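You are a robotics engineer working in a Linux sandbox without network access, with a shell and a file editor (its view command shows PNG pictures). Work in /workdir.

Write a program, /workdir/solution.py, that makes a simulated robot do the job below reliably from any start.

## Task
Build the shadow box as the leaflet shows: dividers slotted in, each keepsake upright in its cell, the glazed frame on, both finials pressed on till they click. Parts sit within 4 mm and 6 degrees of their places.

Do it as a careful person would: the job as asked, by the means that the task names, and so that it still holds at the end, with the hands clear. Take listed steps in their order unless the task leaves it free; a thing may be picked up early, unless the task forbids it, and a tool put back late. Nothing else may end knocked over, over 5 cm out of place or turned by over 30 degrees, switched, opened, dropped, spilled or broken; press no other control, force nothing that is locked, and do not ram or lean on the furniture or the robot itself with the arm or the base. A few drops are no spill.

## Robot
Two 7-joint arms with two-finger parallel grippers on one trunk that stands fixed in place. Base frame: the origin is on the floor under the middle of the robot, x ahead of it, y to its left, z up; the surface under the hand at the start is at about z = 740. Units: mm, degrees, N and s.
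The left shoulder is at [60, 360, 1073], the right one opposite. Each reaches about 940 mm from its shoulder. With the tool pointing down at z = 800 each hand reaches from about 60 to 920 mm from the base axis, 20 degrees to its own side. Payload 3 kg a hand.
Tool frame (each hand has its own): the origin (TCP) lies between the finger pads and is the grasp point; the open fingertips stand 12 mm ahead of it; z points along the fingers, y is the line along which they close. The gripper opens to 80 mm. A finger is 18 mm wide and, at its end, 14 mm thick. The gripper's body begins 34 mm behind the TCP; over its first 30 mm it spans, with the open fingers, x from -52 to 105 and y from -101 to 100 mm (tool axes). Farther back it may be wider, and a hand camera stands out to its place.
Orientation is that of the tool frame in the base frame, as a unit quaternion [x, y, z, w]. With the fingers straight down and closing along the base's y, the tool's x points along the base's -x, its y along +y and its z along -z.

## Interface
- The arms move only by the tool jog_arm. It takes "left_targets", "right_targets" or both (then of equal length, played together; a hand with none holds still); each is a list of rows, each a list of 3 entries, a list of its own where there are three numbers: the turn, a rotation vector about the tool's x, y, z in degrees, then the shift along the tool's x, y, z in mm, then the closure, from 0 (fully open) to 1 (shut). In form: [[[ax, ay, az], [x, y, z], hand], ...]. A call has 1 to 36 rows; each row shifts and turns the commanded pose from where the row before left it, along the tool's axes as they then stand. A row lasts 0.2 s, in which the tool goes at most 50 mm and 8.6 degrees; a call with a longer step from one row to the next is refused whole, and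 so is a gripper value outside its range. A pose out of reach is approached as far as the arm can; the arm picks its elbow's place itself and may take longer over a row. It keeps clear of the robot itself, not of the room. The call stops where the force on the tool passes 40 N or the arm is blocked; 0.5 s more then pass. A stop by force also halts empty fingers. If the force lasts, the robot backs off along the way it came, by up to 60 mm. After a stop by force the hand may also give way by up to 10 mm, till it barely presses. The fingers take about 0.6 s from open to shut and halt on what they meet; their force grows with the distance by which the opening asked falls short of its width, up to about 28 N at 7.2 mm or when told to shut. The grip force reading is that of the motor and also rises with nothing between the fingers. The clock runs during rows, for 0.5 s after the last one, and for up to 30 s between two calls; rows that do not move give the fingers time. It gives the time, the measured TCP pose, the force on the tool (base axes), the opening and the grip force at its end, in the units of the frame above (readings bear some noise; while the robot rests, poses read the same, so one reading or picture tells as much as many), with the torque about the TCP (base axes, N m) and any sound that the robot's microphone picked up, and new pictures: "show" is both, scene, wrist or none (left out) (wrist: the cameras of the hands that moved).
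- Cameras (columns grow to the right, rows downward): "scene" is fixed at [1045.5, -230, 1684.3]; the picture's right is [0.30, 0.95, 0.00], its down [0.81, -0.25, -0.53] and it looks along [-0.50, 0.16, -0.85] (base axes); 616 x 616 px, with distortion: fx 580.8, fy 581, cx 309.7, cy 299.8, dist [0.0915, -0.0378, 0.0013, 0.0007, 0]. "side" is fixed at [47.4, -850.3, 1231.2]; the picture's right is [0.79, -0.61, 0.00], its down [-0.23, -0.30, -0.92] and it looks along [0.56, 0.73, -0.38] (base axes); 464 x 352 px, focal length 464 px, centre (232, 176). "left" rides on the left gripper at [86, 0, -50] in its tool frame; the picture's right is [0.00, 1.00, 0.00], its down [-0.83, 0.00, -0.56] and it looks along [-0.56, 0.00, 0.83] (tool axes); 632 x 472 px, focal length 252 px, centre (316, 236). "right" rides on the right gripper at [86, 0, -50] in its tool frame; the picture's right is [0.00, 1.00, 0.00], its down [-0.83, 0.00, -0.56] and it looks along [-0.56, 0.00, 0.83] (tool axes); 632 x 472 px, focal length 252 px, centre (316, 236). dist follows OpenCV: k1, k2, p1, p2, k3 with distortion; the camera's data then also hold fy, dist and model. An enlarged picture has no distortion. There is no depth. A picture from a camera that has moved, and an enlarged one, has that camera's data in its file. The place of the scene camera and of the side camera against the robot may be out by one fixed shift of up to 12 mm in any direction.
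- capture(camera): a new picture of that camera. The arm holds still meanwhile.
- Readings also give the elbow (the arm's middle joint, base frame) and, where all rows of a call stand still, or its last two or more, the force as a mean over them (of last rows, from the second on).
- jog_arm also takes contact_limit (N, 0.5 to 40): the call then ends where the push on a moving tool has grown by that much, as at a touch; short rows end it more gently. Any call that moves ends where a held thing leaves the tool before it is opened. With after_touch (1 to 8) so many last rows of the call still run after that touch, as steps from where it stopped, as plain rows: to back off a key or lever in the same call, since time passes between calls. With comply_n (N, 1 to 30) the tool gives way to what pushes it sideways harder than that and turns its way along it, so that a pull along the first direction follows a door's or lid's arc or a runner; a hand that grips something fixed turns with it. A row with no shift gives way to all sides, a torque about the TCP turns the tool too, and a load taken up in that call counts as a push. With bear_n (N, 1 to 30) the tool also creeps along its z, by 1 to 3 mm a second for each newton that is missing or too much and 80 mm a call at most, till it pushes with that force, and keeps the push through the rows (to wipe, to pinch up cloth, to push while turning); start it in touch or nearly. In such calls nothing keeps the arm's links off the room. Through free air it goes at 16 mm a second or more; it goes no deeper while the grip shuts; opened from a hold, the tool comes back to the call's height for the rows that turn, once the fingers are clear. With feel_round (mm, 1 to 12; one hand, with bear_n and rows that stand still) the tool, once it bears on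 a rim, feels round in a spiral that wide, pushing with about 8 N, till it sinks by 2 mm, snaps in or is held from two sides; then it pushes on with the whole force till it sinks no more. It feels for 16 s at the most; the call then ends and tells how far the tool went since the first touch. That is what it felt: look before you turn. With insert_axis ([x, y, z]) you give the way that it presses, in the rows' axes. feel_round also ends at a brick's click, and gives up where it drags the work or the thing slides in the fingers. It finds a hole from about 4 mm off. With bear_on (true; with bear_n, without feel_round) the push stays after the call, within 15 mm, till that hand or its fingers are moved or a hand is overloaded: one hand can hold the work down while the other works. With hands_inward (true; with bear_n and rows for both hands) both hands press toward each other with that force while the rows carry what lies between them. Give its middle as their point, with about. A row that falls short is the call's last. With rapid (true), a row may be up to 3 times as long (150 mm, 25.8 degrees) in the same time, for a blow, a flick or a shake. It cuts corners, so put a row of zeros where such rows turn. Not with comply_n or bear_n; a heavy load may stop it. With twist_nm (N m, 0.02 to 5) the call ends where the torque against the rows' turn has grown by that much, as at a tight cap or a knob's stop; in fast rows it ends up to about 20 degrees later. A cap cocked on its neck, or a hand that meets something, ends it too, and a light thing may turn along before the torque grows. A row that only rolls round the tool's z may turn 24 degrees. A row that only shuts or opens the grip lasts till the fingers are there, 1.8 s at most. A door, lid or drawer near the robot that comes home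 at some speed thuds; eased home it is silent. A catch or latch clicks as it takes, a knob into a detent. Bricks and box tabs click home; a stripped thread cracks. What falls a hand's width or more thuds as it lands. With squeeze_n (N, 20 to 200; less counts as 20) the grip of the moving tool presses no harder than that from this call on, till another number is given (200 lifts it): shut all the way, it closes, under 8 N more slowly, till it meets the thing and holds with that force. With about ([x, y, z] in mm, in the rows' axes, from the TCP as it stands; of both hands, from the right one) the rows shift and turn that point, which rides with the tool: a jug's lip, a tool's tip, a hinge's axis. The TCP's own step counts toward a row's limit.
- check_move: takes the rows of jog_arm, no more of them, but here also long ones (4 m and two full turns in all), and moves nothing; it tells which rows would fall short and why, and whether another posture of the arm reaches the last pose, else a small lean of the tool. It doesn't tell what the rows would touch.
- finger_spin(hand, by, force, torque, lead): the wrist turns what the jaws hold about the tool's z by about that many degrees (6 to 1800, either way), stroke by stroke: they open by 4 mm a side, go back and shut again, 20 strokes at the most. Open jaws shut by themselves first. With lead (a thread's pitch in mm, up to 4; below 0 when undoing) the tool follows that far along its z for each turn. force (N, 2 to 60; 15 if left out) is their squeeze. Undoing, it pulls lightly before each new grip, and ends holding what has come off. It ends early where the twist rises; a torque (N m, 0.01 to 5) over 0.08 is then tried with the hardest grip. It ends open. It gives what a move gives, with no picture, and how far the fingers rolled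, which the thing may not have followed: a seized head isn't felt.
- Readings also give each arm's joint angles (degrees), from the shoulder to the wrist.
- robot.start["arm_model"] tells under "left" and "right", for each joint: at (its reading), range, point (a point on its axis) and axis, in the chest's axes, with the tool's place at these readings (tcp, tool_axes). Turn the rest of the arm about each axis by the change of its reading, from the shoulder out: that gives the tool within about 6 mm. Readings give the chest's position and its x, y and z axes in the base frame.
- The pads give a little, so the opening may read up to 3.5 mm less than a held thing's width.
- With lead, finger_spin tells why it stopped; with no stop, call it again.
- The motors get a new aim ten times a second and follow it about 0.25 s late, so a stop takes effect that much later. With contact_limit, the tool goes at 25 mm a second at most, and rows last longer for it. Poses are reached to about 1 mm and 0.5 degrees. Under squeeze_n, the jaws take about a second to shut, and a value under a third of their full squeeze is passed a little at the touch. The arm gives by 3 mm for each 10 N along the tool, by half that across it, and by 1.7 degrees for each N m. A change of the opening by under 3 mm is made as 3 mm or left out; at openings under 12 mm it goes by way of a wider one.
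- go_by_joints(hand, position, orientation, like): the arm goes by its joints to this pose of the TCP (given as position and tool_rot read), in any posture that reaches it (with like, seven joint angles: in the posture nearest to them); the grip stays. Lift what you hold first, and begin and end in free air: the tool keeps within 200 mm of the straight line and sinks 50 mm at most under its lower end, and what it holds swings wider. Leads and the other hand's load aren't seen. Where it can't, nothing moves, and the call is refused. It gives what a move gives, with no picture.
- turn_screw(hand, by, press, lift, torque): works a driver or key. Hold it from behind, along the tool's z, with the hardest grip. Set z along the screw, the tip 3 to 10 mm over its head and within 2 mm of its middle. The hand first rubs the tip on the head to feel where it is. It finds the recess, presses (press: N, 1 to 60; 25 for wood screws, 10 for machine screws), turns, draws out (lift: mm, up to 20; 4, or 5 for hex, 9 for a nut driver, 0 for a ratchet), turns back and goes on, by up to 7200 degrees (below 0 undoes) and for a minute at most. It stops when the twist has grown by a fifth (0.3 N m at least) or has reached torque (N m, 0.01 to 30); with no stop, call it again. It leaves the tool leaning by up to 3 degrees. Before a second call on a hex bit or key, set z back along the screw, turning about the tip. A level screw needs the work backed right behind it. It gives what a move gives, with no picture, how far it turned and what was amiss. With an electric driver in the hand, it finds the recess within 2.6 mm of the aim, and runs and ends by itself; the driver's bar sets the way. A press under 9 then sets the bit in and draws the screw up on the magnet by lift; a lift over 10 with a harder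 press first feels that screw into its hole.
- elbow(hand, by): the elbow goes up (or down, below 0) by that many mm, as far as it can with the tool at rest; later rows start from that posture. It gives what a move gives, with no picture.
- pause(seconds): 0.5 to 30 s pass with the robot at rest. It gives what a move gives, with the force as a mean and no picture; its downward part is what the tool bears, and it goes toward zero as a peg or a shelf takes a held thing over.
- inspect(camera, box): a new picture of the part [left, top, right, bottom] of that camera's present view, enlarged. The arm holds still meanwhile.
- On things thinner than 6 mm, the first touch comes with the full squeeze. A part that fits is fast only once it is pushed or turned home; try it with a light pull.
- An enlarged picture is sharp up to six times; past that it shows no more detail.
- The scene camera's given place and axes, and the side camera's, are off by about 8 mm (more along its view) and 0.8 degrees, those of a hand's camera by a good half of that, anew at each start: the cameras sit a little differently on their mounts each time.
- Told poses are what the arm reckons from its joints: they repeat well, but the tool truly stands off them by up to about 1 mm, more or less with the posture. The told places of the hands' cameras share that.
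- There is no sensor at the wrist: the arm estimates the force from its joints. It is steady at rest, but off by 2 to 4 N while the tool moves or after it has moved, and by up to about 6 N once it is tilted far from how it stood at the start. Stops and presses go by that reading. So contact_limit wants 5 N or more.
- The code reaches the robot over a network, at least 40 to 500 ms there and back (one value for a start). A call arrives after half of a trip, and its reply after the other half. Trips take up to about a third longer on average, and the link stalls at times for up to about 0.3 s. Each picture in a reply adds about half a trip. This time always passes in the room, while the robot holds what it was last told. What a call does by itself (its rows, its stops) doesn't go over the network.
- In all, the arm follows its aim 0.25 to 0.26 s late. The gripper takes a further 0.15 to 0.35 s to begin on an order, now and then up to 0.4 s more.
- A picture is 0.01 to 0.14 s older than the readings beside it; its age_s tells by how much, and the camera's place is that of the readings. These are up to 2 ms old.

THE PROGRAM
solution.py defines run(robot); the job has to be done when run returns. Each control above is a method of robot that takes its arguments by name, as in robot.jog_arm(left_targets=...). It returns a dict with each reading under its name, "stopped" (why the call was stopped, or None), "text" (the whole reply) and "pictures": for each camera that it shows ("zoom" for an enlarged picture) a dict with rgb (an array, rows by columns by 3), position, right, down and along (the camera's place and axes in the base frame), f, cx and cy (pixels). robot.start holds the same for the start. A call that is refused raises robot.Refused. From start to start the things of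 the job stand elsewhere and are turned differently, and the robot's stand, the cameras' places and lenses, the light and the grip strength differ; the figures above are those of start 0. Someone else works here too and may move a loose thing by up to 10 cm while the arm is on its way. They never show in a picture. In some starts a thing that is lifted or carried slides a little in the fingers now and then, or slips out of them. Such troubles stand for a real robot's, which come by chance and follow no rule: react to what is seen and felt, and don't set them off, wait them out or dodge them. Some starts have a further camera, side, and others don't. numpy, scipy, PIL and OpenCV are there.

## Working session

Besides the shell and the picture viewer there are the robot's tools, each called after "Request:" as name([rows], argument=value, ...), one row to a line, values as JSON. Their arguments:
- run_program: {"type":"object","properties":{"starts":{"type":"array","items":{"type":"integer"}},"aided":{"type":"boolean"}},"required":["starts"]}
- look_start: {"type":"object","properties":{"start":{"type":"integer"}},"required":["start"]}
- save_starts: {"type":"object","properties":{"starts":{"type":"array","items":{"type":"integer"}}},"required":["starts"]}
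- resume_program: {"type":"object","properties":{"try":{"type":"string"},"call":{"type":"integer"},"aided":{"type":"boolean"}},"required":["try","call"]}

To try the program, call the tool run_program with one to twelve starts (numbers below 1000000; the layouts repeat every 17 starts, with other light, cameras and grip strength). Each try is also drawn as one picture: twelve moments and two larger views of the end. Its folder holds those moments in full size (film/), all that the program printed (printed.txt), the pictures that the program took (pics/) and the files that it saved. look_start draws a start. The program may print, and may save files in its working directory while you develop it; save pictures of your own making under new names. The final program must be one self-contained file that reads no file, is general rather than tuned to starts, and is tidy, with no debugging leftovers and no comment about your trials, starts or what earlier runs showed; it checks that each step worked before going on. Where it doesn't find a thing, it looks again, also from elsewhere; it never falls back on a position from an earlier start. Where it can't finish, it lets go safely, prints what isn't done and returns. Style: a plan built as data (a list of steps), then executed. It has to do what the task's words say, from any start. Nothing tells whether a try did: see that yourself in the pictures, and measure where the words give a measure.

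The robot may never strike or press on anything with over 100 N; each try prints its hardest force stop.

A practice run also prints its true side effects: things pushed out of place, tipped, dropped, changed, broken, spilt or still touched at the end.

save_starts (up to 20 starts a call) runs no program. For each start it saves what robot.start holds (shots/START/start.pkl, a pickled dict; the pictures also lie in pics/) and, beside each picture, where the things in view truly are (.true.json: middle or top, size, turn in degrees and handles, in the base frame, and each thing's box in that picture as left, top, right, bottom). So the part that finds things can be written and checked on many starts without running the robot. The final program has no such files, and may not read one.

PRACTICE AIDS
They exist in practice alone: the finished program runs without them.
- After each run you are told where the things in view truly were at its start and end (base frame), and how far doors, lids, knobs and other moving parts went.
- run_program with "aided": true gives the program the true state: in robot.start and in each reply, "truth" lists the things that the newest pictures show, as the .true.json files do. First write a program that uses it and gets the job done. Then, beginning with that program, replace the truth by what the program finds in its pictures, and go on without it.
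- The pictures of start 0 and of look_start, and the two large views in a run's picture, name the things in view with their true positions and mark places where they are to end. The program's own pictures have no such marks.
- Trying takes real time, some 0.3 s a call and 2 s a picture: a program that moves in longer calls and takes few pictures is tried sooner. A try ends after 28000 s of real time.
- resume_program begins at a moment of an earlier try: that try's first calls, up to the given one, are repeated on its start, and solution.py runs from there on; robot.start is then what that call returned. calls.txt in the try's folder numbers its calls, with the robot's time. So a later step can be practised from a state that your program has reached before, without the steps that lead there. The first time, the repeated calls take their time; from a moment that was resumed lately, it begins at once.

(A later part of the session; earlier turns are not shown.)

```bash
cd /workdir && cat src/p8*
```

```text
# ---------------------------------------------------------------- moving about and looking


def stance(ahead, aside, up, lean, yaw=0):
    """Where the tool stands to look at something, relative to that."""
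    return Pose.level(0, 0, 0, yaw) @ Pose((ahead, aside, up), pointing_down(0, lean))


OVERVIEW = [stance(70, 0, 200, -15)]
WIDE_STANCES = [stance(70, aside, 200, -15) for aside in (-70, 70)]
ROUND_STANCES = [stance(0, 75, 100, 0), stance(35, 0, 120, -15), stance(0, -75, 100, 0)]
SIDE_STANCES = [stance(-40, 0, 75, 12, yaw) for yaw in (-75, 75)]
BOX_STANCES = [stance(35, 75, 165, -15), stance(35, -75, 165, -15)]
ASTRAY_STANCES = [stance(35, 100, 150, -15), stance(70, 0, 165, -15), stance(35, -100, 150, -15)]
CALIBRATION = [(-28, 0, 195, 0, -45), (25, 0, 190, -15, 0), (-70, 0, 175, 18, 0), (-8, 0, 182, 0, 60),
               (-15, 0, 200, 0, 125)]


class Surveyor:
    """Moves the hands over the table and keeps the scene up to date from what they see."""

    def __init__(self, robot):
        self.arms = [Arm(robot, 'left'), Arm(robot, 'right')]
        self.scene, self.active = Scene(), None

    # ------------------------------------------------------------ travel

    def aloft(self, arm, pose):
        """The pose raised, if need be, till the hand and what it holds clear all that stands."""
        outline = [pose(hand_outline(arm.width))]
        held = arm.load and arm.load.thing
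        if held:
            outline.append((pose @ arm.load.pose)(held.kind.points))
        highest = self.scene.obstacles(held)[:, 2].max(initial=MAT_Z + 53)
        return pose.shifted(Z * max(0, highest + 9 - np.vstack(outline)[:, 2].min()))

    def way(self, arm, goal, start=None):
        """Up, across and down; a hand that tips far does so at the height of the higher end."""
        ends = [self.aloft(arm, pose) for pose in (start or arm.aim, goal)]
        if angle_between(*(end.R[:, 2] for end in ends)) > 40:
            ends = [end.at_height(max(end.p[2] for end in ends)) for end in ends]
        return [*ends, goal]

    def go(self, arm, *way, **options):
        """A move that is to meet nothing."""
        reply = arm.move(*way, **options)
        if reply['stopped']:
            raise Setback(reply['stopped'])

    def stops(self, arm, goal):
        """Where to halt on the way. Far out, where a wall may be, the hand doesn't turn much,
        and a long way outward is broken: either would swing the elbow out."""
        start, end, _ = self.way(arm, goal)
        out = [max(0, pose.p[1] * arm.side - 280) for pose in (start, end)]
        if max(out) > 70 and np.linalg.norm(arm.attitude(end) - arm.attitude(start)) > 55:
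            return [pose.shifted(-Y * arm.side * far) for pose, far in zip((start, end), out)]
        outward = (end.p - start.p)[1] * arm.side
        if outward > 200 and end.p[1] * arm.side > 200:
            return [end.shifted((start.p - end.p) * 90 / outward)]
        return []

    def cross(self, arm, goal, **options):
        """Go to the goal over all that stands."""
        arm.raise_elbow()
        if arm.wound_up and not arm.load:
            self.go(arm, self.aloft(arm, arm.aim), arm.aim.at_height(980))
            arm.unwind()
        for stop in self.stops(arm, goal):
            self.go(arm, *self.way(arm, stop), **options)
            arm.raise_elbow()
        self.go(arm, *self.way(arm, goal), **options)

    def park(self, arm):
        rest = Pose((590, 410 * arm.side, 950), pointing_down())
        if np.linalg.norm(arm.aim.p - rest.p) > 20:
            self.cross(arm, rest)

    def make_way_for(self, arm):
        self.active = arm
        for other in self.arms:
            if other is not arm:
                self.park(other)

    def travel(self, arm, goal, **options):
        self.make_way_for(arm)
        self.cross(arm, goal, rest=3, **options)
        if np.linalg.norm(arm.measured.p - goal.p) > 6:
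            arm.aim = arm.measured
            raise Setback(f'the {arm.name} hand fell short')

    # ------------------------------------------------------------ looking

    def vantages(self, arm, target, stances, yaw=0):
        """The stances round the target that the arm can take, tipped toward or from it as need be."""
        axis = unit(np.cross(Z, target - arm.shoulder))
        obstacles = self.scene.obstacles()
        poses = []
        for one in stances:
            tipped = (Pose(target, turn(axis * tip) @ turn(Z * yaw)) @ one for tip in (0, -8, 8, -16, 16, -24, 24))
            poses += itertools.islice((pose for pose in tipped if arm.reaches(pose) and
                                       self.scene.room(pose, OPEN, obstacles) > 15), 1)
        return poses

    def views(self, arm, poses, points=None):
        views = []
        for pose in poses:
            arm.width = OPEN
            self.travel(arm, pose)
            views.append(arm.look(points))
        return views

    def views_of(self, target, stances, yaws=(0,), points=None, arms=None):
        """Views of the target from as many of the stances as one hand can take."""
        arms = sorted(arms or self.arms, key=lambda arm: -arm.side * target[1] - 220 * (arm is self.active))
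        choices = [(arm, self.vantages(arm, target, stances, yaw)) for arm in arms for yaw in yaws]
        for arm, poses in sorted(choices, key=lambda choice: -len(choice[1])):
            self.make_way_for(arm)
            if poses and arm.can_follow([self.aloft(arm, arm.aim), *poses]):
                return self.views(arm, poses, points)
        return []

    def sweep(self, shift=0):
        """Views of the whole mat and its surroundings."""
        spots = [(side * (across + shift), along + shift) for side in SIDES
                 for across, along in ((380, 110), (380, -70), (120, -70), (120, 110))]
        return [view for spot in spots for view in self.views_of(self.scene.mat((*spot, 8)), OVERVIEW)]

    def chart(self, views, masks):
        """A map of the mat and the table beside it."""
        extent = self.scene.mat(corners((-570, 570), (-180, 210), (0,)))
        return Map(views, extent.min(0), extent.max(0), 2, masks)

    # ------------------------------------------------------------ first bearings

    def get_bearings(self):
        for shift in (0, 70, -50):
            try:
                views = self.find_mat(shift)
                self.find_case(views)
                self.scene.mat = fit_edges(MAT, self.scene.mat, views, 14)[0]
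                self.find_parts(self.sweep() + views)
                return
            except Setback as setback:
                reason = setback
        raise reason

    def find_mat(self, shift):
        """Find the mat, and take its grey for each camera's white balance."""
        views = []
        for arm in self.arms:
            poses = [Pose((460 + shift, y * arm.side, 1020), pointing_down(0, -15)) for y in (340, 110)]
            views += self.views(arm, poses)
        score, mat = Map(views, (200, -650), (950, 650), 5).seek_box(MAT, TABLE_Z, range(84, 97, 3))[0]
        if score < 0.3:
            raise Setback('the mat was not found')
        points = mat(corners(range(-400, 401, 8), range(-150, 151, 8), (MAT.height,)))
        for arm in self.arms:
            colours = np.vstack([view.sample(view.raw * view.clear_of()[..., None], view.project(points))
                                 for view in views if view.arm is arm])
            arm.white_balance = 1 / np.nanmedian(colours / (colours.mean(1, keepdims=True) + 1e-3), 0)
        self.scene.mat = mat
        return views

    def find_case(self, views):
        """Find the case, calibrate both cameras on it, and tell by its ring which way it faces."""
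        case = self.chart(views, []).seek_box(CASE, MAT_Z)[0][1]
        close_views = []
        for arm in reversed(self.arms):
            stances = [stance(*numbers, -arm.side * yaw) for *numbers, yaw in CALIBRATION]
            own = self.views(arm, self.vantages(arm, case(CASE.middle), stances), case(CASE.hull * 1.25))
            guesses = [case @ Pose.level(0, 0, 0, yaw) for yaw in (0, 90)]
            case, quality, arm.mount = best_fit(calibrate(arm, guess, own) for guess in guesses)
            if quality < 0.65 or len(own) < 4:
                arm.mount = Pose()
                raise Setback(f'the {arm.name} camera did not make out the case')
            close_views += own
        ends = [case @ symmetry for symmetry in CASE.turns]
        gold = []
        for end in ends:
            ring = end(RING + CIRCLE[:13] * 8.5)
            gold.append(max(np.nan_to_num(view.sample(GOLD.match(view.colours(250)), view.project(ring))).mean()
                            for view in close_views))
        if abs(gold[0] - gold[1]) < 0.15:
            raise Setback('the ring of the case was not found')
        self.scene.case.pose = ends[np.argmax(gold)].at_height(MAT_Z)

    def find_parts(self, views):
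        scene = self.scene
        for kinds in ([FRAME], [LONG_DIVIDER, SHORT_DIVIDER]):
            chart = self.chart(views, scene.masks())
            for part in scene.parts:
                if part.kind in kinds:
                    self.assign(part, chart)
        dividers = [part.pose for part in scene.known() if isinstance(part.kind, Divider)]
        if dividers:
            scene.rack.pose = Pose(np.mean([pose.p for pose in dividers], 0), dividers[0].R).at_height(MAT_Z)
        chart = self.chart(views, scene.masks())
        for part in scene.parts:
            if isinstance(part.kind, Round):
                self.assign(part, chart)

    def assign(self, thing, chart, avoid=()):
        """Put the thing at the likeliest place on the map that is not spoken for."""
        kind = thing.kind
        if isinstance(kind, Round):
            candidates = chart.seek_round(kind, self.scene.ground(chart.at(0)))
        elif thing.astray and thing is not self.scene.landmark:
            candidates = chart.seek_fallen(kind)
        else:
            base = thing.pose.p[2] if thing.place else RACK_Z if isinstance(kind, Divider) else MAT_Z
            candidates = chart.seek_box(kind, base)
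        taken = [other.middle for other in self.scene.known(thing)
                 if other.kind in (kind, WATCH, REEL, NEST) and not self.scene.under_glass(other)]
        for score, pose in candidates:
            if score > 0.12 and all(np.linalg.norm((pose(kind.middle) - spot)[:2]) > 16 for spot in (*taken, *avoid)):
                if thing is self.scene.landmark:
                    pose = Pose.level(*pose.p, wrapped(pose.yaw, thing.pose.yaw, 180))
                thing.pose = pose
                return True
        return False

    # ------------------------------------------------------------ one thing

    def examine(self, thing, first_yaw=0):
        """Fix the thing's pose from close by; if it is not where it was, look ever farther round."""
        scene, last, empty = self.scene, thing.pose, []
        if last and self.look_closely(thing, first_yaw):
            return
        thing.astray = True
        for search, yaw in enumerate((40, 0, 80, 40)):
            if last and search == 0:
                views = self.views_of(last(thing.kind.middle), WIDE_STANCES)
            else:
                views = self.sweep(20 * (search - 2))
            masks = [] if thing.kind in (CASE, FRAME) else scene.masks(thing, look_inside=search % 2)
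            for _ in range(3 if search else 2):
                if views and self.assign(thing, self.chart(views, masks), empty):
                    if self.look_closely(thing, yaw):
                        return
                    empty.append(thing.middle)
            thing.pose = last
            if search == 0:
                empty.clear()
        raise Setback(f'the {thing.kind.name} was not found')

    def look_closely(self, thing, yaw, arms=None):
        kind = thing.kind
        if isinstance(kind, Round):
            loose_finial = kind is FINIAL and thing.middle[2] < MAT_Z + 40
            stances = ROUND_STANCES + SIDE_STANCES if loose_finial else ROUND_STANCES
            views = self.views_of(thing.middle, stances, (yaw, -yaw), thing.middle + SPHERE * 38)
        else:
            yaws, stances = (yaw, yaw + 45, yaw - 45), BOX_STANCES
            if isinstance(kind, Divider):
                yaws = sorted((wrapped(thing.pose.yaw + flip) for flip in (0, 180)), key=abs)
                stances = ASTRAY_STANCES if thing.astray else stances
            surroundings = thing.pose(kind.hull + (15 + 20 * thing.astray) * np.sign(kind.hull - kind.middle))
            views = self.views_of(thing.middle, stances, yaws, surroundings, arms)
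        if len(views) < 2:
            return False
        if isinstance(kind, Round):
            pose = self.fit_round(thing, views)
        elif thing is self.scene.landmark:
            pose = self.fit_box(thing, thing.pose, views)
        else:
            pose = not thing.astray and self.fit_box(thing, thing.pose, views) or self.fit_fallen(thing, views)
        if pose is None:
            return False
        thing.views = views
        self.scene.update(thing, pose)
        return True

    def patches(self, thing, views, reach):
        return [Patch(view, thing.kind, thing.pose, reach, self.scene.hiding(thing, view.camera.p))
                for view in views]

    def shift_of(self, thing, views):
        """The shift of a round thing from its pose in these views; a long one if they don't show it."""
        patches = self.patches(thing, views, 7)
        pose = climb(patches, thing.pose, (3, 3, 0, 0, 0))
        for patch in patches:
            patch.learn(pose, 1.5)
        pose = climb(patches, pose, (1, 1, 0, 0, 0))
        shown = max(patch.likeness(pose) for patch in patches) > 0.8
        return pose.p - thing.pose.p if shown else 50 * Z

    def fit_round(self, thing, views):
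        kind = thing.kind
        patches = self.patches(thing, views, 12)
        pose = fit_round(patches, thing.pose, 12)
        if kind is FINIAL or thing.astray:
            settled = self.settle(kind, patches, pose)
            if kind is FINIAL or evidence(patches, settled) > 0.96 * evidence(patches, pose):
                pose = settled
        if kind is REEL and pose.tilt > 90:     # both its ends look alike
            pose = kind.lying(pose(kind.middle), -pose.R[:, 2])
        if np.median([patch.likeness(pose) for patch in patches]) < 1.2 or not self.scene.could_rest(thing, pose):
            return None
        if pose.tilt < 45 and (tipped := self.scene.astride(kind, pose)):
            tipped = climb(patches, tipped, (1, 1, 0, 0, 0))
            tipped = climb(patches, self.scene.astride(kind, tipped) or tipped, (0.5, 0.5, 0, 0, 0))
            if evidence(patches, tipped) > (1 if kind is FINIAL else 0.92) * evidence(patches, pose):
                return tipped
        if pose.tilt < 9:
            pose = climb(patches, kind.lying(pose(kind.middle), Z), (0.5, 0.5, 0.5, 0, 0))
        return kind.lying(pose(kind.middle), pose.R[:, 2])

    def settle(self, kind, patches, pose):
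        """The likeliest way to rest on the ground here; a plain shape or a shadow can mislead a free fit."""
        middle = pose(kind.middle)
        grounds = np.unique(self.scene.ground(middle + CIRCLE * 4).round())
        levels = [z for z in grounds if -7 < middle[2] - kind.middle[2] - z < (7 if kind is FINIAL else 11)]
        guesses = [kind.lying(middle, turn(axis * tilt) @ Z) for tilt in kind.rests
                   for axis in (CIRCLE[::2] if tilt % 180 else [X])]
        if levels:
            guesses = [guess.shifted(Z * (z - guess(kind.points)[:, 2].min())) for guess in guesses for z in levels]
        fits = (climb(patches, guess, (1, 1, 0 if levels else 1, 0, 0)) for guess in guesses)
        best = max(fits, key=lambda fit: evidence(patches, fit))
        return climb(patches, best, (0.5, 0.5, 0, 8 * (45 < best.tilt < 170), 0))

    def fit_fallen(self, thing, views):
        """A box that has gone astray is found by its colour; unless it has toppled, its edges then tell more."""
        patches = self.patches(thing, views, 30)
        pose = fit_fallen(patches, thing.pose)
        likeness = np.median([patch.likeness(pose) for patch in patches])
        if likeness > 0.6 and (thing.kind is FRAME or pose.tilt < 15):
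            return self.fit_box(thing, pose, views) or (pose if likeness > 1.2 else None)
        return pose if likeness > 1.2 else None

    def fit_box(self, thing, start, views):
        """A box is taken to lie level at its usual height unless the views clearly tell otherwise."""
        kind = thing.kind
        level = Pose.level(*start.p[:2], self.scene.rest_height(kind, start), start.yaw)
        pose, quality = best_fit(fit_edges(kind, level, views, reach) for reach in (9, 36))
        if thing is not self.scene.landmark:
            leeway = (20, 20, 5, 2 if kind is FRAME else 0.01, 4, 10)
            free, free_quality = best_fit(fit_edges(kind, guess, views, 14, leeway) for guess in (start, pose))
            difference = np.abs(free(kind.hull) - pose(kind.hull))[:, 2].max()
            if difference > (2.5 if kind is FRAME else 8) and free_quality > quality:
                pose, quality = free, free_quality
        return pose if quality > 0.4 else None
```

```bash
cd /workdir && cat src/p9*
```

```text
# ---------------------------------------------------------------- building

ATTEMPTS = 12   # moves and checks that one step may take
AMENDMENTS = 4  # times that keepsakes are put right again
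TOUCH = 7       # N at which a hand that feels its way stops
GIVE = 2.2      # by how much arm and pads yield before a thing slides


class Builder(Surveyor):
    """Carries out the steps. Each action moves the work on by one stage and tells if it is done."""

    def __init__(self, robot):
        super().__init__(robot)
        self.todo, self.amendments = list(PLAN), 0

    def build(self):
        self.get_bearings()
        while self.todo:
            self.carry_out(self.todo[0])
            done = self.todo.pop(0)
            if any(step.action == 'lay_on' for step in (done, *self.todo[:1])):
                self.amend()

    def carry_out(self, step):
        scene = self.scene
        goal = (scene.case.pose @ step.place).p
        free = [part for part in scene.parts if part.kind is step.kind and not part.place]
        thing = min(free, key=lambda part: np.linalg.norm(part.middle - goal) if part.pose else np.inf)
        reason, setbacks = 'it did not come to rest in its place', 0
        for attempt in range(ATTEMPTS):
            try:
                if attempt and not self.covered():
                    self.examine(scene.landmark)
                self.examine(thing, 40 * (setbacks % 3))
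                if getattr(self, step.action)(thing, step.place):
                    if step in PLAN:
                        thing.pose, thing.place = scene.case.pose @ step.place, step.place
                    return
            except Setback as setback:
                reason, setbacks = str(setback), setbacks + 1
                self.let_go()
                thing.astray = True
        raise Setback(reason)

    def amend(self):
        """Just before and after the frame goes on: add the steps that bring shifted keepsakes back."""
        scene, frame = self.scene, self.scene.frame
        self.examine(scene.landmark)
        cells = [(step, part) for step, part in zip(PLAN, scene.parts) if step.action == 'stand_in']
        shifts = np.array([self.shift_of(part, scene.landmark.views) for _, part in cells])
        if frame.place:     # a small shift of them all is the frame's play on its pegs
            shifts -= np.clip(np.median(shifts, 0), -1.2, 1.2)
        strays = [(step, part) for (step, part), shift in zip(cells, shifts) if np.linalg.norm(shift) > 3
                  and not (self.look_closely(part, 0) and self.stands(part, step.place, 3))]
        if not strays or self.amendments == AMENDMENTS:
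            return
        self.amendments += 1
        steps = [step for step, _ in strays]
        for _, part in strays:
            part.place = None
        if frame.place:
            frame.place, home = None, scene.case.pose.inverse @ frame.home
            steps = [Step('take_off', FRAME, *home.p.round(), home.yaw), *steps, PLAN[scene.parts.index(frame)]]
        self.todo[:0] = steps

    def covered(self):
        """Whether the case lies under a frame that is not yet known to be seated."""
        case, frame = self.scene.case, self.scene.frame
        return frame.pose and not frame.place and np.linalg.norm(frame.pose.p - case.pose.p) < 80

    # ------------------------------------------------------------ the leaflet's actions

    def slot_in(self, divider, place):
        """Being longer than the hollow, a divider stands on the floor only if it is in its slots."""
        aside, above = self.misplacement(divider, place)
        if aside < 6 and above < 2.5:
            return True
        self.transfer(divider, place)
        return False

    def stand_in(self, keepsake, place):
        if self.stands(keepsake, place, 2.5):
            return True
        if self.stands(keepsake, place, 18) and not self.plan(keepsake, place):
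            self.slide(keepsake, (self.scene.case.pose @ place).p)
        else:
            self.transfer(keepsake, place)
        return False

    def lay_on(self, frame, place):
        """Only with both pegs through its holes does the frame lie flat on the rim."""
        aside, above = self.misplacement(frame, place)
        if aside > 10 or above > 2.5:
            self.transfer(frame, place)
            return False
        goal = self.scene.case.pose @ place
        frame.place = place
        self.scene.update(frame, Pose.level(*frame.pose.p[:2], goal.p[2], wrapped(frame.pose.yaw, goal.yaw, 180)))
        return True

    def take_off(self, frame, place):
        if not self.covered():
            return True
        self.transfer(frame, place)
        return False

    def press_on(self, finial, place):
        aside, above = self.misplacement(finial, place)
        if aside > 6 or above > 4:
            self.transfer(finial, place)
            return False
        if not finial.clicked:
            arm = self.touch_top(finial, (self.scene.case.pose @ place).p)
            clicks = arm.clicks
            for force in (20, 30):
                if arm.clicks == clicks:
                    arm.move(arm.aim, rest=10, bear_n=force)
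            self.back_off(arm)
            finial.clicked, finial.presses = arm.clicks > clicks, finial.presses + 1
        if not finial.clicked and finial.presses == 3:
            print('A finial is on its peg and pressed hard, but no click was heard.')
            return True
        return finial.clicked

    def stands(self, keepsake, place, tolerance):
        aside, above = self.misplacement(keepsake, place)
        return aside < tolerance and above < 3 and keepsake.pose.tilt < 12

    def misplacement(self, thing, place):
        """By how much the thing is beside and above its place."""
        goal, kind = self.scene.case.pose @ place, thing.kind
        points = kind.hull if kind.solids else kind.middle[None]
        offsets = min(((thing.pose @ symmetry)(points) - goal(points) for symmetry in kind.turns),
                      key=np.linalg.norm)
        return np.linalg.norm(offsets[:, :2], axis=1).max(), np.abs(offsets[:, 2]).max()

    # ------------------------------------------------------------ from one place to another

    def feasible(self, transfer):
        """Whether the arms can follow the whole way."""
        arm = transfer.arm
        self.make_way_for(arm)
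        way = [*self.way(arm, transfer.approach), transfer.pick, *self.way(arm, transfer.put, transfer.pick)]
        return arm.can_follow(way) and (not transfer.handed or self.feasible(transfer.handed))

    def choose(self, transfers):
        return next(filter(self.feasible, transfers[:30]), None)

    def plan(self, thing, place):
        """A transfer that takes the thing straight to its place, if there is one."""
        kind, planner = thing.kind, Planner(self.scene, thing)
        goals = [(0, self.scene.case.pose @ place @ symmetry) for symmetry in kind.turns]
        if isinstance(kind, Box):
            return (self.choose(planner.best(self.arms, kind.grips, goals))
                    or self.choose(planner.relays(self.arms, goals)))
        if thing.pose.tilt < 45:
            return self.choose(planner.best(self.arms, kind.grips, goals, range(0, 28, 2)))
        return None

    def detours(self, thing, near):
        """Lists of transfers, the most useful first, that set the thing on the mat as nearly upright as can be."""
        kind, tilt, planner = thing.kind, thing.pose.tilt, Planner(self.scene, thing)
        if tilt < 45:
            yield planner.best(self.arms, kind.grips, planner.resting(near, [0]))
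        if isinstance(kind, Round):
            if tilt > 125:
                yield planner.relays(self.arms, planner.resting(near, [0]))
            if tilt > 45:
                yield planner.best(self.arms, kind.turning_grips, planner.resting(thing.middle, range(-110, 111, 10)),
                                   range(0, 9, 2))
            yield planner.best(self.arms, planner.pinches(), planner.resting(thing.middle, [tilt]))

    def transfer(self, thing, place):
        """Bring the thing to its place, or else to a spot from where that can be done."""
        case, transfer = self.scene.case, self.plan(thing, place)
        if not transfer:
            return self.set_aside(thing, (case.pose @ place).p * (1, 0.5, 1) - X * 150)
        arm = transfer.arm
        in_case = case.pose.inverse @ transfer.put @ transfer.grip.pose.inverse
        if not self.covered():
            # The same hand, turned the same way, shares its errors between looking and placing.
            self.look_closely(self.scene.landmark, arm.attitude(transfer.put)[3], [arm])
        self.pick_up(thing, transfer)
        self.carry(arm, case.pose @ in_case)
        if thing.kind is not FRAME:
            self.check_case(arm)
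        clicks = arm.clicks
        self.set_down(arm, case.pose @ in_case, transfer.drop)
        thing.clicked = arm.clicks > clicks

    def set_aside(self, thing, near):
        transfer = next(filter(None, map(self.choose, self.detours(thing, near))), None)
        if not transfer:
            raise Setback(f'no hand can get at the {thing.kind.name}')
        goal = transfer.put @ transfer.grip.pose.inverse
        self.pick_up(thing, transfer)
        self.carry(transfer.arm, goal)
        self.set_down(transfer.arm, goal, transfer.drop)

    # ------------------------------------------------------------ taking

    def align(self, arm, goal):
        """Go to the goal, and again till the arm also reads that it is there."""
        for _ in range(4):
            error = arm.measured.inverse @ goal
            if np.linalg.norm(error(SPHERE * 50) - SPHERE * 50, axis=1).max() < 0.6:
                break
            if arm.aim is goal:
                arm.aim = arm.measured
            self.go(arm, goal, rest=3)
        arm.aim = goal

    @staticmethod
    def feel(arm, goal):
        """Go gently to the goal or till a touch; gives how far off the goal still is."""
        arm.move(goal, pace=3, contact_limit=TOUCH)
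        return np.linalg.norm(arm.measured.p - goal.p)

    @staticmethod
    def back_off(arm):
        arm.move(arm.aim.shifted(Z * 35), pace=10, rest=2)
        arm.aim = arm.measured

    def pick_up(self, thing, transfer):
        if transfer.handed:
            return self.take_over(thing, transfer)
        arm = transfer.arm
        arm.width = transfer.opening
        self.travel(arm, transfer.approach)
        self.align(arm, arm.aim)
        self.check_unmoved(thing, arm)
        self.seize(thing, transfer)
        thing.home = thing.home or thing.pose
        self.go(arm, arm.aim.shifted(Z * 20), pace=8)

    def take_over(self, thing, transfer):
        """The other hand picks the thing up and holds it out; this one takes it from there."""
        giver, arm = transfer.handed.arm, transfer.arm
        self.pick_up(thing, transfer.handed)
        self.carry(giver, transfer.pick @ transfer.grip.pose.inverse)
        self.align(giver, giver.aim)
        arm.width = transfer.opening
        try:
            self.cross(arm, transfer.approach)
            self.align(arm, transfer.pick @ Pose(-Z * 35))
            self.seize(thing, transfer)
        except Setback:
            arm.move(transfer.approach)
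            self.park(arm)
            raise
        arm.load.origin, giver.load = transfer.put, None
        giver.grip(transfer.handed.grip.width + 15)
        self.go(giver, giver.aim @ Pose(-Z * 90), pace=15)

    def seize(self, thing, transfer):
        """Feel the way to the pick and close the fingers."""
        arm, grip, name = transfer.arm, transfer.grip, thing.kind.name
        if self.feel(arm, transfer.pick) > 3.5:
            raise Setback(f'the fingers met something on their way to the {name}')
        arm.grip(0)
        if abs(arm.opening - grip.width) > min(10 if grip.improvised else 3.5, grip.width / 2):
            arm.grip(transfer.opening)
            raise Setback(f'the fingers missed the {name}')
        short = transfer.pick.inverse(arm.measured.p) * (1, 0, 1)
        arm.load = Load(thing, (grip.pose @ Pose(short)).inverse, arm.measured, arm.opening)

    def check_unmoved(self, thing, arm):
        kind = thing.kind
        if isinstance(kind, Round):
            shift = self.shift_of(thing, [arm.look(thing.middle + SPHERE * 34)])
        elif thing.pose.tilt > 15:
            return
        else:
            pose, quality = fit_edges(kind, thing.pose, [arm.look()], 5, (2, 2, 0.01, 0.01, 0.01, 1))
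            shift = pose.p - thing.pose.p if quality > 0.2 else np.inf
        if np.linalg.norm(shift) > 4:
            raise Setback(f'the {kind.name} has been moved')

    # ------------------------------------------------------------ setting down

    def carry(self, arm, goal):
        """Bring the held thing high over this pose."""
        self.travel(arm, self.aloft(arm, goal @ arm.load.pose.inverse), pace=30, spin=6)
        self.check_hold(arm)

    @staticmethod
    def check_hold(arm):
        if not arm.holds():
            raise Setback(f'the {arm.load.thing.kind.name} slipped')

    def check_case(self, arm):
        landmark = self.scene.landmark
        pose, quality = fit_edges(landmark.kind, landmark.pose, [arm.look()], 5, (2, 2, 1, 0.01, 0.01, 0.7))
        if quality < 0.2 or np.linalg.norm(pose.p - landmark.pose.p) > 4:
            raise Setback('the case has been moved')

    def set_down(self, arm, goal, drop):
        """Lower the held thing to this pose and let go."""
        thing = arm.load.thing
        seated = self.lower(arm, goal @ arm.load.pose.inverse, drop)
        self.check_hold(arm)
        if not seated:
            raise Setback(f'the {thing.kind.name} would not go down')
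        self.release(arm, arm.opening + Planner.RELEASE)
        thing.pose = thing.pose.shifted(-Z * drop)

    def lower(self, arm, put, drop=0):
        """Lower the loaded hand to this pose, feeling for the way where it is stopped; tells if it got there."""
        kind = arm.load.thing.kind
        slack = 12 if isinstance(kind, Round) and kind is not FINIAL else 5
        arm.move(self.aloft(arm, put))
        self.align(arm, put.shifted(Z * {FRAME: 22, FINIAL: 11}.get(kind, 31 - drop)))
        for height in kind.catches:
            self.sway_past(arm, put.shifted(Z * height), 1.6)
        for sway in (1.6, 2.8):
            if self.feel(arm, put.shifted(-Z)) < slack:
                return True
            self.sway_past(arm, put.at_height(arm.measured.p[2]), sway)
        return self.feel(arm, put.shifted(-Z)) < slack

    @staticmethod
    def sway_past(arm, pose, sway):
        """Sink slowly past this pose, swaying every way, so that edges find their slots and holes their pegs."""
        strokes = [pose.shifted(turn(Z * 150 * count) @ X * sway + Z * up)
                   for count, up in enumerate(np.linspace(2.5, -2.5, 31))]
        arm.move(pose.shifted(Z * 2.5), *strokes, pose.shifted(-Z * 2.5), pace=sway, contact_limit=12)

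    def release(self, arm, opening):
        load, arm.load = arm.load, None
        load.thing.pose, load.thing.astray = arm.measured @ load.pose, False
        arm.grip(opening)
        self.back_off(arm)

    def let_go(self):
        """Put back what a hand still holds, and lift the hands clear."""
        for arm in self.arms:
            if arm.holds():
                arm.move(*self.way(arm, arm.load.origin)[:2], pace=30)
                self.lower(arm, arm.load.origin)
                self.release(arm, arm.opening + 8)
            elif arm.load:
                lost = arm.measured @ arm.load.pose
                arm.load.thing.pose, arm.load = Pose.level(*lost.p[:2], MAT_Z, lost.yaw), None
            arm.move(self.aloft(arm, arm.aim))

    # ------------------------------------------------------------ with shut fingers

    def touch_top(self, thing, foot):
        """Put shut fingers on top of a round thing whose foot is there; gives the arm."""
        thing.pose = Pose(foot)
        planner = Planner(self.scene, thing)
        grips = [Round.grip(thing.kind.height + 0.3 * abs(lean) + 1, 0, lean, 0, abs(lean)) for lean in (0, 12, -12)]
        transfer = self.choose(planner.best(self.arms, grips, [(0, thing.pose @ t) for t in thing.kind.turns]))
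        if not transfer:
            raise Setback(f'no hand can get at the {thing.kind.name}')
        arm = transfer.arm
        arm.width = 0
        self.travel(arm, transfer.put.shifted(Z * 6))
        self.align(arm, arm.aim)
        if not arm.move(arm.aim.shifted(-Z * 14), pace=1.5, contact_limit=5)['stopped']:
            raise Setback(f'the {thing.kind.name} was not felt')
        return arm

    def slide(self, thing, goal):
        """Slide a keepsake along the floor of its cell with a finger on its top."""
        arm = self.touch_top(thing, thing.pose.p)
        way = (goal - thing.pose.p) * (1, 1, 0)
        arm.move(arm.aim, arm.aim, arm.aim.shifted(way + unit(way) * GIVE), pace=1, rest=2, bear_n=6)
        thing.pose = Pose(goal)
        self.back_off(arm)


def run(robot):
    builder = Builder(robot)
    try:
        builder.build()
    except (Setback, robot.Refused) as trouble:
        print(f'Stopped: {trouble}. Not done:', '; '.join(map(str, builder.todo)))
    try:
        builder.let_go()
        for arm in builder.arms:
            builder.park(arm)
    except (Setback, robot.Refused) as trouble:
        print(f'The hands are not parked: {trouble}.')
```

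```bash
cd /workdir && cat src/p3* src/p4* src/p5*
```

```text
# ---------------------------------------------------------------- pictures


def ramp(values, zero, one):
    return np.clip((values - zero) / (one - zero), 0, 1)


def fill_hull(image, pixels, value):
    hull = cv2.convexHull(np.clip(pixels * 16, -1e6, 1e6).round().astype(np.int32))
    cv2.fillConvexPoly(image, hull, value, shift=4)


class View:
    """A picture of a hand's camera, together with where that hand stood."""

    def __init__(self, picture, arm):
        self.arm, self.tool, self.opening, self.load = arm, arm.measured, arm.opening, arm.load_hulls()
        u, _, v = np.linalg.svd(np.stack([picture[k] for k in ('right', 'down', 'along')], 1))
        self.told = Pose(picture['position'], u @ v)
        self.f = picture['f']
        self.centre = np.array([picture['cx'], picture['cy']]) - 0.5
        self.raw = cv2.GaussianBlur(picture['rgb'].astype(np.float32), (0, 0), 0.7)
        self.size = np.array(self.raw.shape[1::-1])

    @property
    def camera(self):
        return self.told @ self.arm.mount

    @property
    def rgb(self):
        """The picture with the mat's colour made grey; what is overexposed stays white."""
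        return np.minimum(self.raw * self.arm.white_balance, 255 * self.arm.white_balance.min())

    def project(self, points, camera=None):
        seen = (camera or self.camera).inverse(points)
        return seen[..., :2] / np.maximum(seen[..., 2:], 1.0) * self.f + self.centre

    def sample(self, image, pixels):
        """The image's values at these pixels; NaN outside it."""
        rows = pixels.reshape(len(pixels), -1, 2).astype(np.float32)
        values = cv2.remap(image.astype(np.float32), rows, None, cv2.INTER_LINEAR, borderValue=(np.nan,) * 4)
        return values.reshape(pixels.shape[:-1] + image.shape[2:])

    def clear_of(self, hulls=()):
        """1 where neither the gripper nor one of these convex bodies is in the way, else NaN."""
        clear = np.ones(self.raw.shape[:2], np.float32)
        inner = self.opening / 2 - 1
        fingers = [[*corners((-10, 10), (side * inner, side * (inner + 17)), (-6, 13)),
                    *corners((-13, 13), (side * (inner + 8), side * (inner + 52)), (-36,))]
                   for side in (-1, 1)]
        palm = corners((-52, 24), (-101, 101), (-34, -40))
        for hull in [*map(self.tool, fingers), self.tool(palm), *self.load, *hulls]:
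            if self.camera.inverse(hull)[:, 2].max() > 1:
                fill_hull(clear, self.project(hull), np.nan)
        return clear

    def colours(self, distance):
        """Each pixel's chroma (two numbers) and log2 brightness against the 40 mm or so round it."""
        rgb = self.rgb
        top = rgb.max(2)
        shrink = min(1.0, distance / self.f / 4)
        small = cv2.resize(np.minimum(top, 255), None, fx=shrink, fy=shrink, interpolation=cv2.INTER_AREA)
        around = cv2.resize(cv2.medianBlur(small.astype(np.uint8), 21).astype(np.float32), tuple(self.size))
        hue = np.radians(cv2.cvtColor(rgb, cv2.COLOR_RGB2HSV)[..., 0])
        chroma = (top - rgb.min(2)) / (top + 8)
        return np.dstack([chroma * np.cos(hue), chroma * np.sin(hue), np.log2((top + 4) / (around + 4))])


# ---------------------------------------------------------------- straight-edged things


def box_edges(kind, eye):
    """The edges that bound a box and its hollow as seen from `eye`: (start, end, outward)."""
    edges = []
    for shape, sense in ((kind.outside, 1), (kind.inside, -1)):
        if not shape:
            continue
        half, low, high = np.array([*shape[:2], 0]), shape[2], shape[3]
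        facing = {(axis, side): eye[axis] * side > half[axis] for axis in (0, 1) for side in SIDES}
        for (axis, side), faces_eye in facing.items():
            out, along = np.eye(3)[axis] * side, np.eye(3)[1 - axis] * half * 0.87
            middle = out * half + Z * (low if faces_eye == (sense > 0) else high)
            edges.append((middle - along, middle + along, out * sense))
        for x, y in itertools.product(SIDES, SIDES):
            if sense > 0 and high - low > 20 and facing[0, x] != facing[1, y]:
                corner = half * (x, y, 0)
                edges.append((corner + Z * (low + 3), corner + Z * (high - 3), np.array([x, y, 0])))
    return edges


class EdgePoints:
    """Points of a model's edges, each with the pixel where a view shows that edge."""

    def __init__(self, view, kind, pose, reach):
        edges = box_edges(kind, pose.inverse(view.camera.p))
        start, end, outward = (np.array(part)[:, None] for part in zip(*edges))
        points = start + (end - start) * np.linspace(0, 1, 30)[:, None]
        pixels = view.project(pose(points))
        along = view.project(pose(points + (end - start) * 1e-3)) - pixels
        normals = along[..., ::-1] * (-1, 1) / (np.linalg.norm(along, axis=2, keepdims=True) + 1e-9)
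        normals *= np.sign(((view.project(pose(points + outward)) - pixels) * normals).sum(2))[..., None]
        scale = view.f / np.linalg.norm(pose(points) - view.camera.p, axis=2)
        steps = np.linspace(-1, 1, 41) * np.maximum(reach * scale, 2.5)[..., None]
        rays = pixels[:, :, None] + normals[:, :, None] * steps[..., None]
        width = np.maximum(steps[..., 1:2, None] - steps[..., :1, None], 0.75) * normals[:, :, None]
        image = view.rgb * view.clear_of()[..., None]
        before, after = view.sample(image, rays - width), view.sample(image, rays + width)
        change = np.nan_to_num(before - after)
        fall = change @ kind.tint if reach > 2 else np.linalg.norm(change, axis=3) / 1.7
        light = np.nan_to_num(before + after).mean(3) / 2
        contrast = fall / (light + 25)
        votes = uniform_filter1d(np.minimum(contrast, 0.6), 9 if reach > 2 else 3, axis=1)
        best = np.clip(votes.argmax(2), 1, 39)[..., None]
        near = np.abs(np.arange(41) - best) * (steps[..., 1:2] - steps[..., :1]) <= 1.6
        weights = (np.maximum(fall, 0) * light) ** 2 * near + 1e-9
        offsets = (weights * steps).sum(2) / weights.sum(2)
        self.visible = np.isfinite(view.sample(image, pixels)[..., 0])
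        found = self.visible & (np.take_along_axis(contrast, best, 2)[..., 0] > 0.025)
        self.view, self.points, self.normals = view, points[found], normals[found]
        self.pixels = (pixels + normals * offsets[..., None])[found]
        self.scale = scale[found]

    def errors(self, pose, camera=None):
        """By how many mm each point misses its edge."""
        gap = self.view.project(pose(self.points), camera) - self.pixels
        return (gap * self.normals).sum(1) / self.scale


def least_squares(errors, start, leeway, tolerance):
    """Robust Gauss-Newton; `leeway` is how far each number is expected to lie from zero."""
    x, leeway = np.array(start, float), np.array(leeway, float)
    for _ in range(5):
        r = errors(x)
        J = np.stack([(errors(x + step) - r) / 1e-3 for step in np.eye(len(x)) * 1e-3], 1)
        weighted = J.T / (1 + (r / tolerance) ** 2) ** 2 / 8
        x -= np.linalg.solve(weighted @ J + np.diag(leeway ** -2), weighted @ r + x / leeway ** 2)
    return x


def narrowing(reach):
    return [r for r in (36, 22, 14, 9, 5, 3) if r <= reach] + [1.8, 1.2, 1.2]


def agreement(found, errors):
    """The share of the visible edge points that lie where the model has them."""
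    return (np.abs(errors) < 0.6).sum() / max(sum(f.visible.sum() for f in found), 30)


def best_fit(fits):
    return max(fits, key=lambda fit: fit[1])


def fit_edges(kind, pose, views, reach, leeway=(20, 20, 0.01, 0.01, 0.01, 10)):
    """The pose near this one that lays the kind's edges on those in the views, and how well."""
    change = np.zeros(6)
    for span in narrowing(reach):
        found = [EdgePoints(view, kind, pose.nudged(change), span) for view in views]

        def errors(x):
            return np.concatenate([f.errors(pose.nudged(x)) for f in found])

        change = least_squares(errors, change, leeway, span / 2.5)
    return pose.nudged(change), agreement(found, errors(change))


def calibrate(arm, case, views):
    """From views of the empty case: its pose, how well that fits, and the camera's seat on the hand."""
    case, x = case.at_height(MAT_Z), np.zeros(12)
    leeway = [4, 4, 8, 0.5, 0.5, 0.5, 30, 30, 0.5, 0.01, 0.01, 10]
    for span in [36, *narrowing(36)]:
        arm.mount = Pose().nudged(x[:6])
        found = [EdgePoints(view, CASE, case.nudged(x[6:]), span) for view in views]

        def errors(y):
            return np.concatenate([f.errors(case.nudged(y[6:]), f.view.told.nudged(y[:6])) for f in found])

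        x = least_squares(errors, x, leeway, span / 2.5)
    return case.nudged(x[6:]), agreement(found, errors(x)), Pose().nudged(x[:6])


# ---------------------------------------------------------------- silhouettes


class Patch:
    """The part of a view round a thing, with each pixel's odds for each of its paints."""

    LOW, BIN, BINS = np.array([-1, -1, -3]), np.array([0.025, 0.025, 0.12]), (80, 80, 42)

    def __init__(self, view, kind, pose, reach, hulls):
        middle = pose(kind.middle)
        distance = np.linalg.norm(middle - view.camera.p)
        outline = view.project(middle + (kind.radius + reach + 6) * SPHERE)
        outline = np.clip(outline, -0.1 * view.size, 1.1 * view.size)
        self.size = 140 if isinstance(kind, Round) else 300
        self.origin, self.zoom = outline.min(0), self.size / np.maximum(np.ptp(outline, axis=0), 20)
        pixels = np.dstack(np.meshgrid(*[np.arange(self.size)] * 2)) / self.zoom + self.origin
        colours = view.sample(view.colours(distance) * view.clear_of(hulls)[..., None], pixels)
        self.seen, self.colours = np.isfinite(colours[..., 0]), np.nan_to_num(colours)
        bins = np.clip((self.colours - self.LOW) / self.BIN, 0, np.array(self.BINS) - 1).astype(int)
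        self.bins = np.ravel_multi_index(np.moveaxis(bins, 2, 0), self.BINS)
        steps = [np.linalg.norm(np.diff(colours * (3, 3, 1), axis=axis), axis=2) for axis in (0, 1)]
        steps = [np.nan_to_num(step) for step in steps]
        self.edges = [60 * np.clip(step - gaussian_filter(step, 3), 0, 0.1) for step in steps]
        self.view, self.camera, self.kind = view, view.camera, kind
        self.per_mm = view.f / distance * math.sqrt(self.zoom.prod())
        self.learn(pose, reach)

    def labels(self, pose):
        """For each pixel, the number of the thing's paint that it would show, else 0."""
        image = np.zeros((self.size, self.size), np.uint8)
        eye_height = (self.camera.p - pose.p) @ pose.R[:, 2]
        for number, points in sorted(self.kind.pieces, key=lambda piece: -abs(piece[1][:, 2].mean() - eye_height)):
            fill_hull(image, (self.view.project(pose(points), self.camera) - self.origin) * self.zoom, number)
        return image

    def density(self, where):
        counts = np.bincount(self.bins[where & self.seen], minlength=math.prod(self.BINS))
        smooth = gaussian_filter(counts.reshape(self.BINS).astype(np.float32), 1.0, truncate=3)
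        return smooth.ravel()[self.bins] / (counts.sum() + 30) / self.BIN.prod()

    def learn(self, pose, doubt):
        """Learn the colours round the thing and, once its pose is in little doubt, on it."""
        labels = self.labels(pose)
        away = cv2.distanceTransform((labels == 0).astype(np.uint8), cv2.DIST_L2, 3) / self.per_mm
        ground = self.density((away > doubt) & (away < doubt + 8)) + 0.3
        odds = [np.zeros(labels.shape)]
        for number, paint in enumerate(self.kind.paints, 1):
            density = paint.density(self.colours)
            if doubt < 2:
                core = cv2.erode((labels == number).astype(np.uint8), np.ones((5, 5))) > 0
                density = 0.3 * density + 0.7 * self.density(core)
            odds.append(np.clip(np.log((density + 0.3) / ground), -3, 3) * self.seen)
        self.odds = np.stack(odds).astype(np.float32)

    def evidence(self, pose):
        """The summed log odds, by area in mm^2, for the thing being at this pose."""
        labels = self.labels(pose)
        outline = sum(edge[np.diff(labels, axis=axis) != 0].sum() for axis, edge in enumerate(self.edges))
        return (np.take_along_axis(self.odds, labels[None], 0).sum() + outline) / self.per_mm ** 2

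    def likeness(self, pose):
        """The mean log odds where the thing would show; 0 if too little of it is in view."""
        labels = self.labels(pose)
        shown = max(((labels > 0) & self.seen).sum(), 0.5 * (self.kind.radius * self.per_mm) ** 2)
        return np.take_along_axis(self.odds, labels[None], 0).sum() / shown


def evidence(patches, pose):
    return sum(patch.evidence(pose) for patch in patches)


def climb(patches, pose, steps):
    """The best pose nearby; `steps` are first steps along x, y, z and about its own axes, 0 for none."""
    steps, kind = np.array(steps, float), patches[0].kind
    free = (np.eye(6)[:len(steps)] * steps[:, None])[steps > 0]

    def moved(x):
        change = x @ free
        R = pose.R @ turn(change[3:])
        return Pose(pose(kind.middle) + change[:3] - R @ kind.middle, R)

    simplex = np.vstack([np.zeros(len(free)), np.eye(len(free))])
    best = minimize(lambda x: -evidence(patches, moved(x)), simplex[0], method='Nelder-Mead',
                    options={'initial_simplex': simplex, 'xatol': 0.04, 'fatol': np.inf, 'maxfev': 260})
    return moved(best.x)


def fit_round(patches, pose, reach):
    """The pose of a round thing near this one, whichever way up it lies; upright in case of doubt."""
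    kind = patches[0].kind

    def merit(guess):
        total = evidence(patches, guess)
        return total - 0.08 * abs(total) * (guess.tilt > 60)

    pose = climb(patches, pose, (reach / 2, reach / 2, 2, 0, 0))
    overturned = [-Z, *(turn(axis * tilt) @ Z for axis in CIRCLE[::3] for tilt in (70, 115))]
    for doubt in (1.5, 0.75):
        middle = pose(kind.middle)
        guesses = sorted((kind.lying(middle, axis) for axis in overturned), key=merit)[-3:]
        guesses += [pose, kind.lying(middle, Z)]
        pose = max((climb(patches, guess, (1.5, 1.5, 1.5, 15, 15)) for guess in guesses), key=merit)
        for patch in patches:
            patch.learn(pose, doubt)
    return climb(patches, pose, (0.6, 0.6, 0.6, 4, 4))


def fit_fallen(patches, pose):
    """The pose of a box near this one, whether it stands, leans or lies."""
    kind = patches[0].kind

    def tumbled(guess, rotation):
        return guess @ Pose(kind.middle, turn(rotation)) @ Pose(-kind.middle)

    def best(guesses, steps):
        return max((climb(patches, guess, steps) for guess in guesses), key=lambda fit: evidence(patches, fit))

    pose = best([pose], (10, 10, 10, 0, 4, 4))
    for doubt in (4, 1.5):
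        pose = best((tumbled(pose, rotation) for rotation in kind.tumbles), (4, 4, 4, 15, 2, 2))
        for patch in patches:
            patch.learn(pose, doubt)
    either_way = [guess for guess in (pose, tumbled(pose, X * 180)) if guess.tilt < 140]
    return best(either_way, (1.5, 1.5, 1.5, 5, 0.7, 0.7))


# ---------------------------------------------------------------- searching the table


class Map:
    """Views laid onto a horizontal grid, to look for shapes by their true size and colour."""

    def __init__(self, views, low, high, step, hulls=()):
        self.step, self.views = step, views
        axes = [np.arange(a, b, step) for a, b in zip(low[:2], high[:2])]
        self.xy = np.stack(np.meshgrid(*axes, indexing='ij'), -1)
        self.colours = [view.colours(130) * view.clear_of(hulls)[..., None] for view in views]

    def at(self, heights):
        return np.dstack([self.xy, np.broadcast_to(heights, self.xy.shape[:2])])

    def layers(self, paint, *heights):
        """For each view, how well each cell shows the paint at all these heights; NaN if unseen."""
        layers = []
        for view, colours in zip(self.views, self.colours):
            match, layer = paint.match(colours), 1.0
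            for z in heights:
                points = self.at(z)
                steep = np.linalg.norm(points - view.camera.p, axis=2) < 1.9 * (view.camera.p[2] - z)
                layer = layer * np.where(steep, view.sample(match, view.project(points)), np.nan)
            layers.append(layer)
        return np.array(layers, np.float32)

    def stencil(self, radius, yaw=0.0):
        """The coordinates, in axes turned by yaw, of the cells round a point."""
        span = np.arange(-math.ceil(radius / self.step), math.ceil(radius / self.step) + 1) * self.step
        return np.stack(np.meshgrid(span, span, indexing='ij'), -1) @ turn(Z * yaw)[:2, :2]

    @staticmethod
    def means(layers, *shapes):
        """For each shape, the layers' mean under it at each cell."""
        count = np.isfinite(layers).sum(0)
        both = np.dstack([np.nansum(layers, 0) / np.maximum(count, 1), count > 0]).astype(np.float32)
        for shape in shapes:
            sums = cv2.filter2D(both, -1, shape / np.float32(shape.sum()), borderType=cv2.BORDER_CONSTANT)
            yield sums[..., 0] / np.maximum(sums[..., 1], 0.8)

    def peaks(self, score, count):
        for _ in range(count):
            cell = np.unravel_index(score.argmax(), score.shape)
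            yield cell
            score = np.where(np.linalg.norm(self.xy - self.xy[cell], axis=2) < 25, -1, score)

    def seek_round(self, kind, ground):
        """The likeliest places of a round thing, as (score, pose), given the ground's height at each cell."""
        scores = []
        for paint, radius, height in kind.marks:
            cells = self.stencil(radius + 16)
            distance = np.linalg.norm(cells, axis=2)
            ring = (distance > radius + 5) & (distance < radius + 16)
            sectors = (ring & (cells @ way[:2] > 0.87 * distance) for way in CIRCLE[::3])
            on, *beside = self.means(self.layers(paint, ground + height), distance <= radius, *sectors)
            scores.append(on - np.sort(beside, 0)[-3:].mean(0))
        score = (scores[0] + np.mean(scores, 0)) / 2
        return [(score[cell], Pose((*self.xy[cell], ground[cell]))) for cell in self.peaks(score, 10)]

    def seek_box(self, kind, base, yaws=range(0, 180, 3)):
        """The likeliest places of a box, as (score, pose); a box looks the same turned half round."""
        heights = (10, 24) if isinstance(kind, Divider) else (kind.height,)
        layers = self.layers(kind.paint, *(base + height for height in heights))
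        band = kind.half[0] - kind.inside[0] if kind.inside else np.inf
        scores = []
        for yaw in yaws:
            along, across = np.moveaxis(kind.half - np.abs(self.stencil(np.hypot(*kind.half) + 20, yaw)), 2, 0)
            depth = np.minimum(along, across)
            flanks = [(np.abs(along + 10) < 5) & (across >= 0), (np.abs(across + 10) < 5) & (along >= 0),
                      np.abs(depth - band - 22) < 8]
            on, *beside = self.means(layers, (depth >= 0) & (depth <= band), *(f for f in flanks if f.any()))
            scores.append(on - np.max(beside, 0))
        score, best = np.max(scores, 0), np.argmax(scores, 0)
        return [(score[cell], Pose.level(*self.xy[cell], base, yaws[best[cell]])) for cell in self.peaks(score, 3)]

    def seek_fallen(self, kind):
        """The likeliest places of a divider or frame that may lie on the mat, the rack or the case."""
        heights = [MAT_Z + below for below in (0, RACK.height, CASE.height)]
        if isinstance(kind, Divider):
            found = self.seek_box(kind, RACK_Z) + [(score, pose @ Pose((0, 13.5, 2), turn(X * 90)))
                                                   for z in heights for score, pose in self.seek_box(kind.flat, z)]
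        else:
            found = [candidate for z in heights for candidate in self.seek_box(kind, z)]
        return sorted(found, key=lambda candidate: -candidate[0])
```

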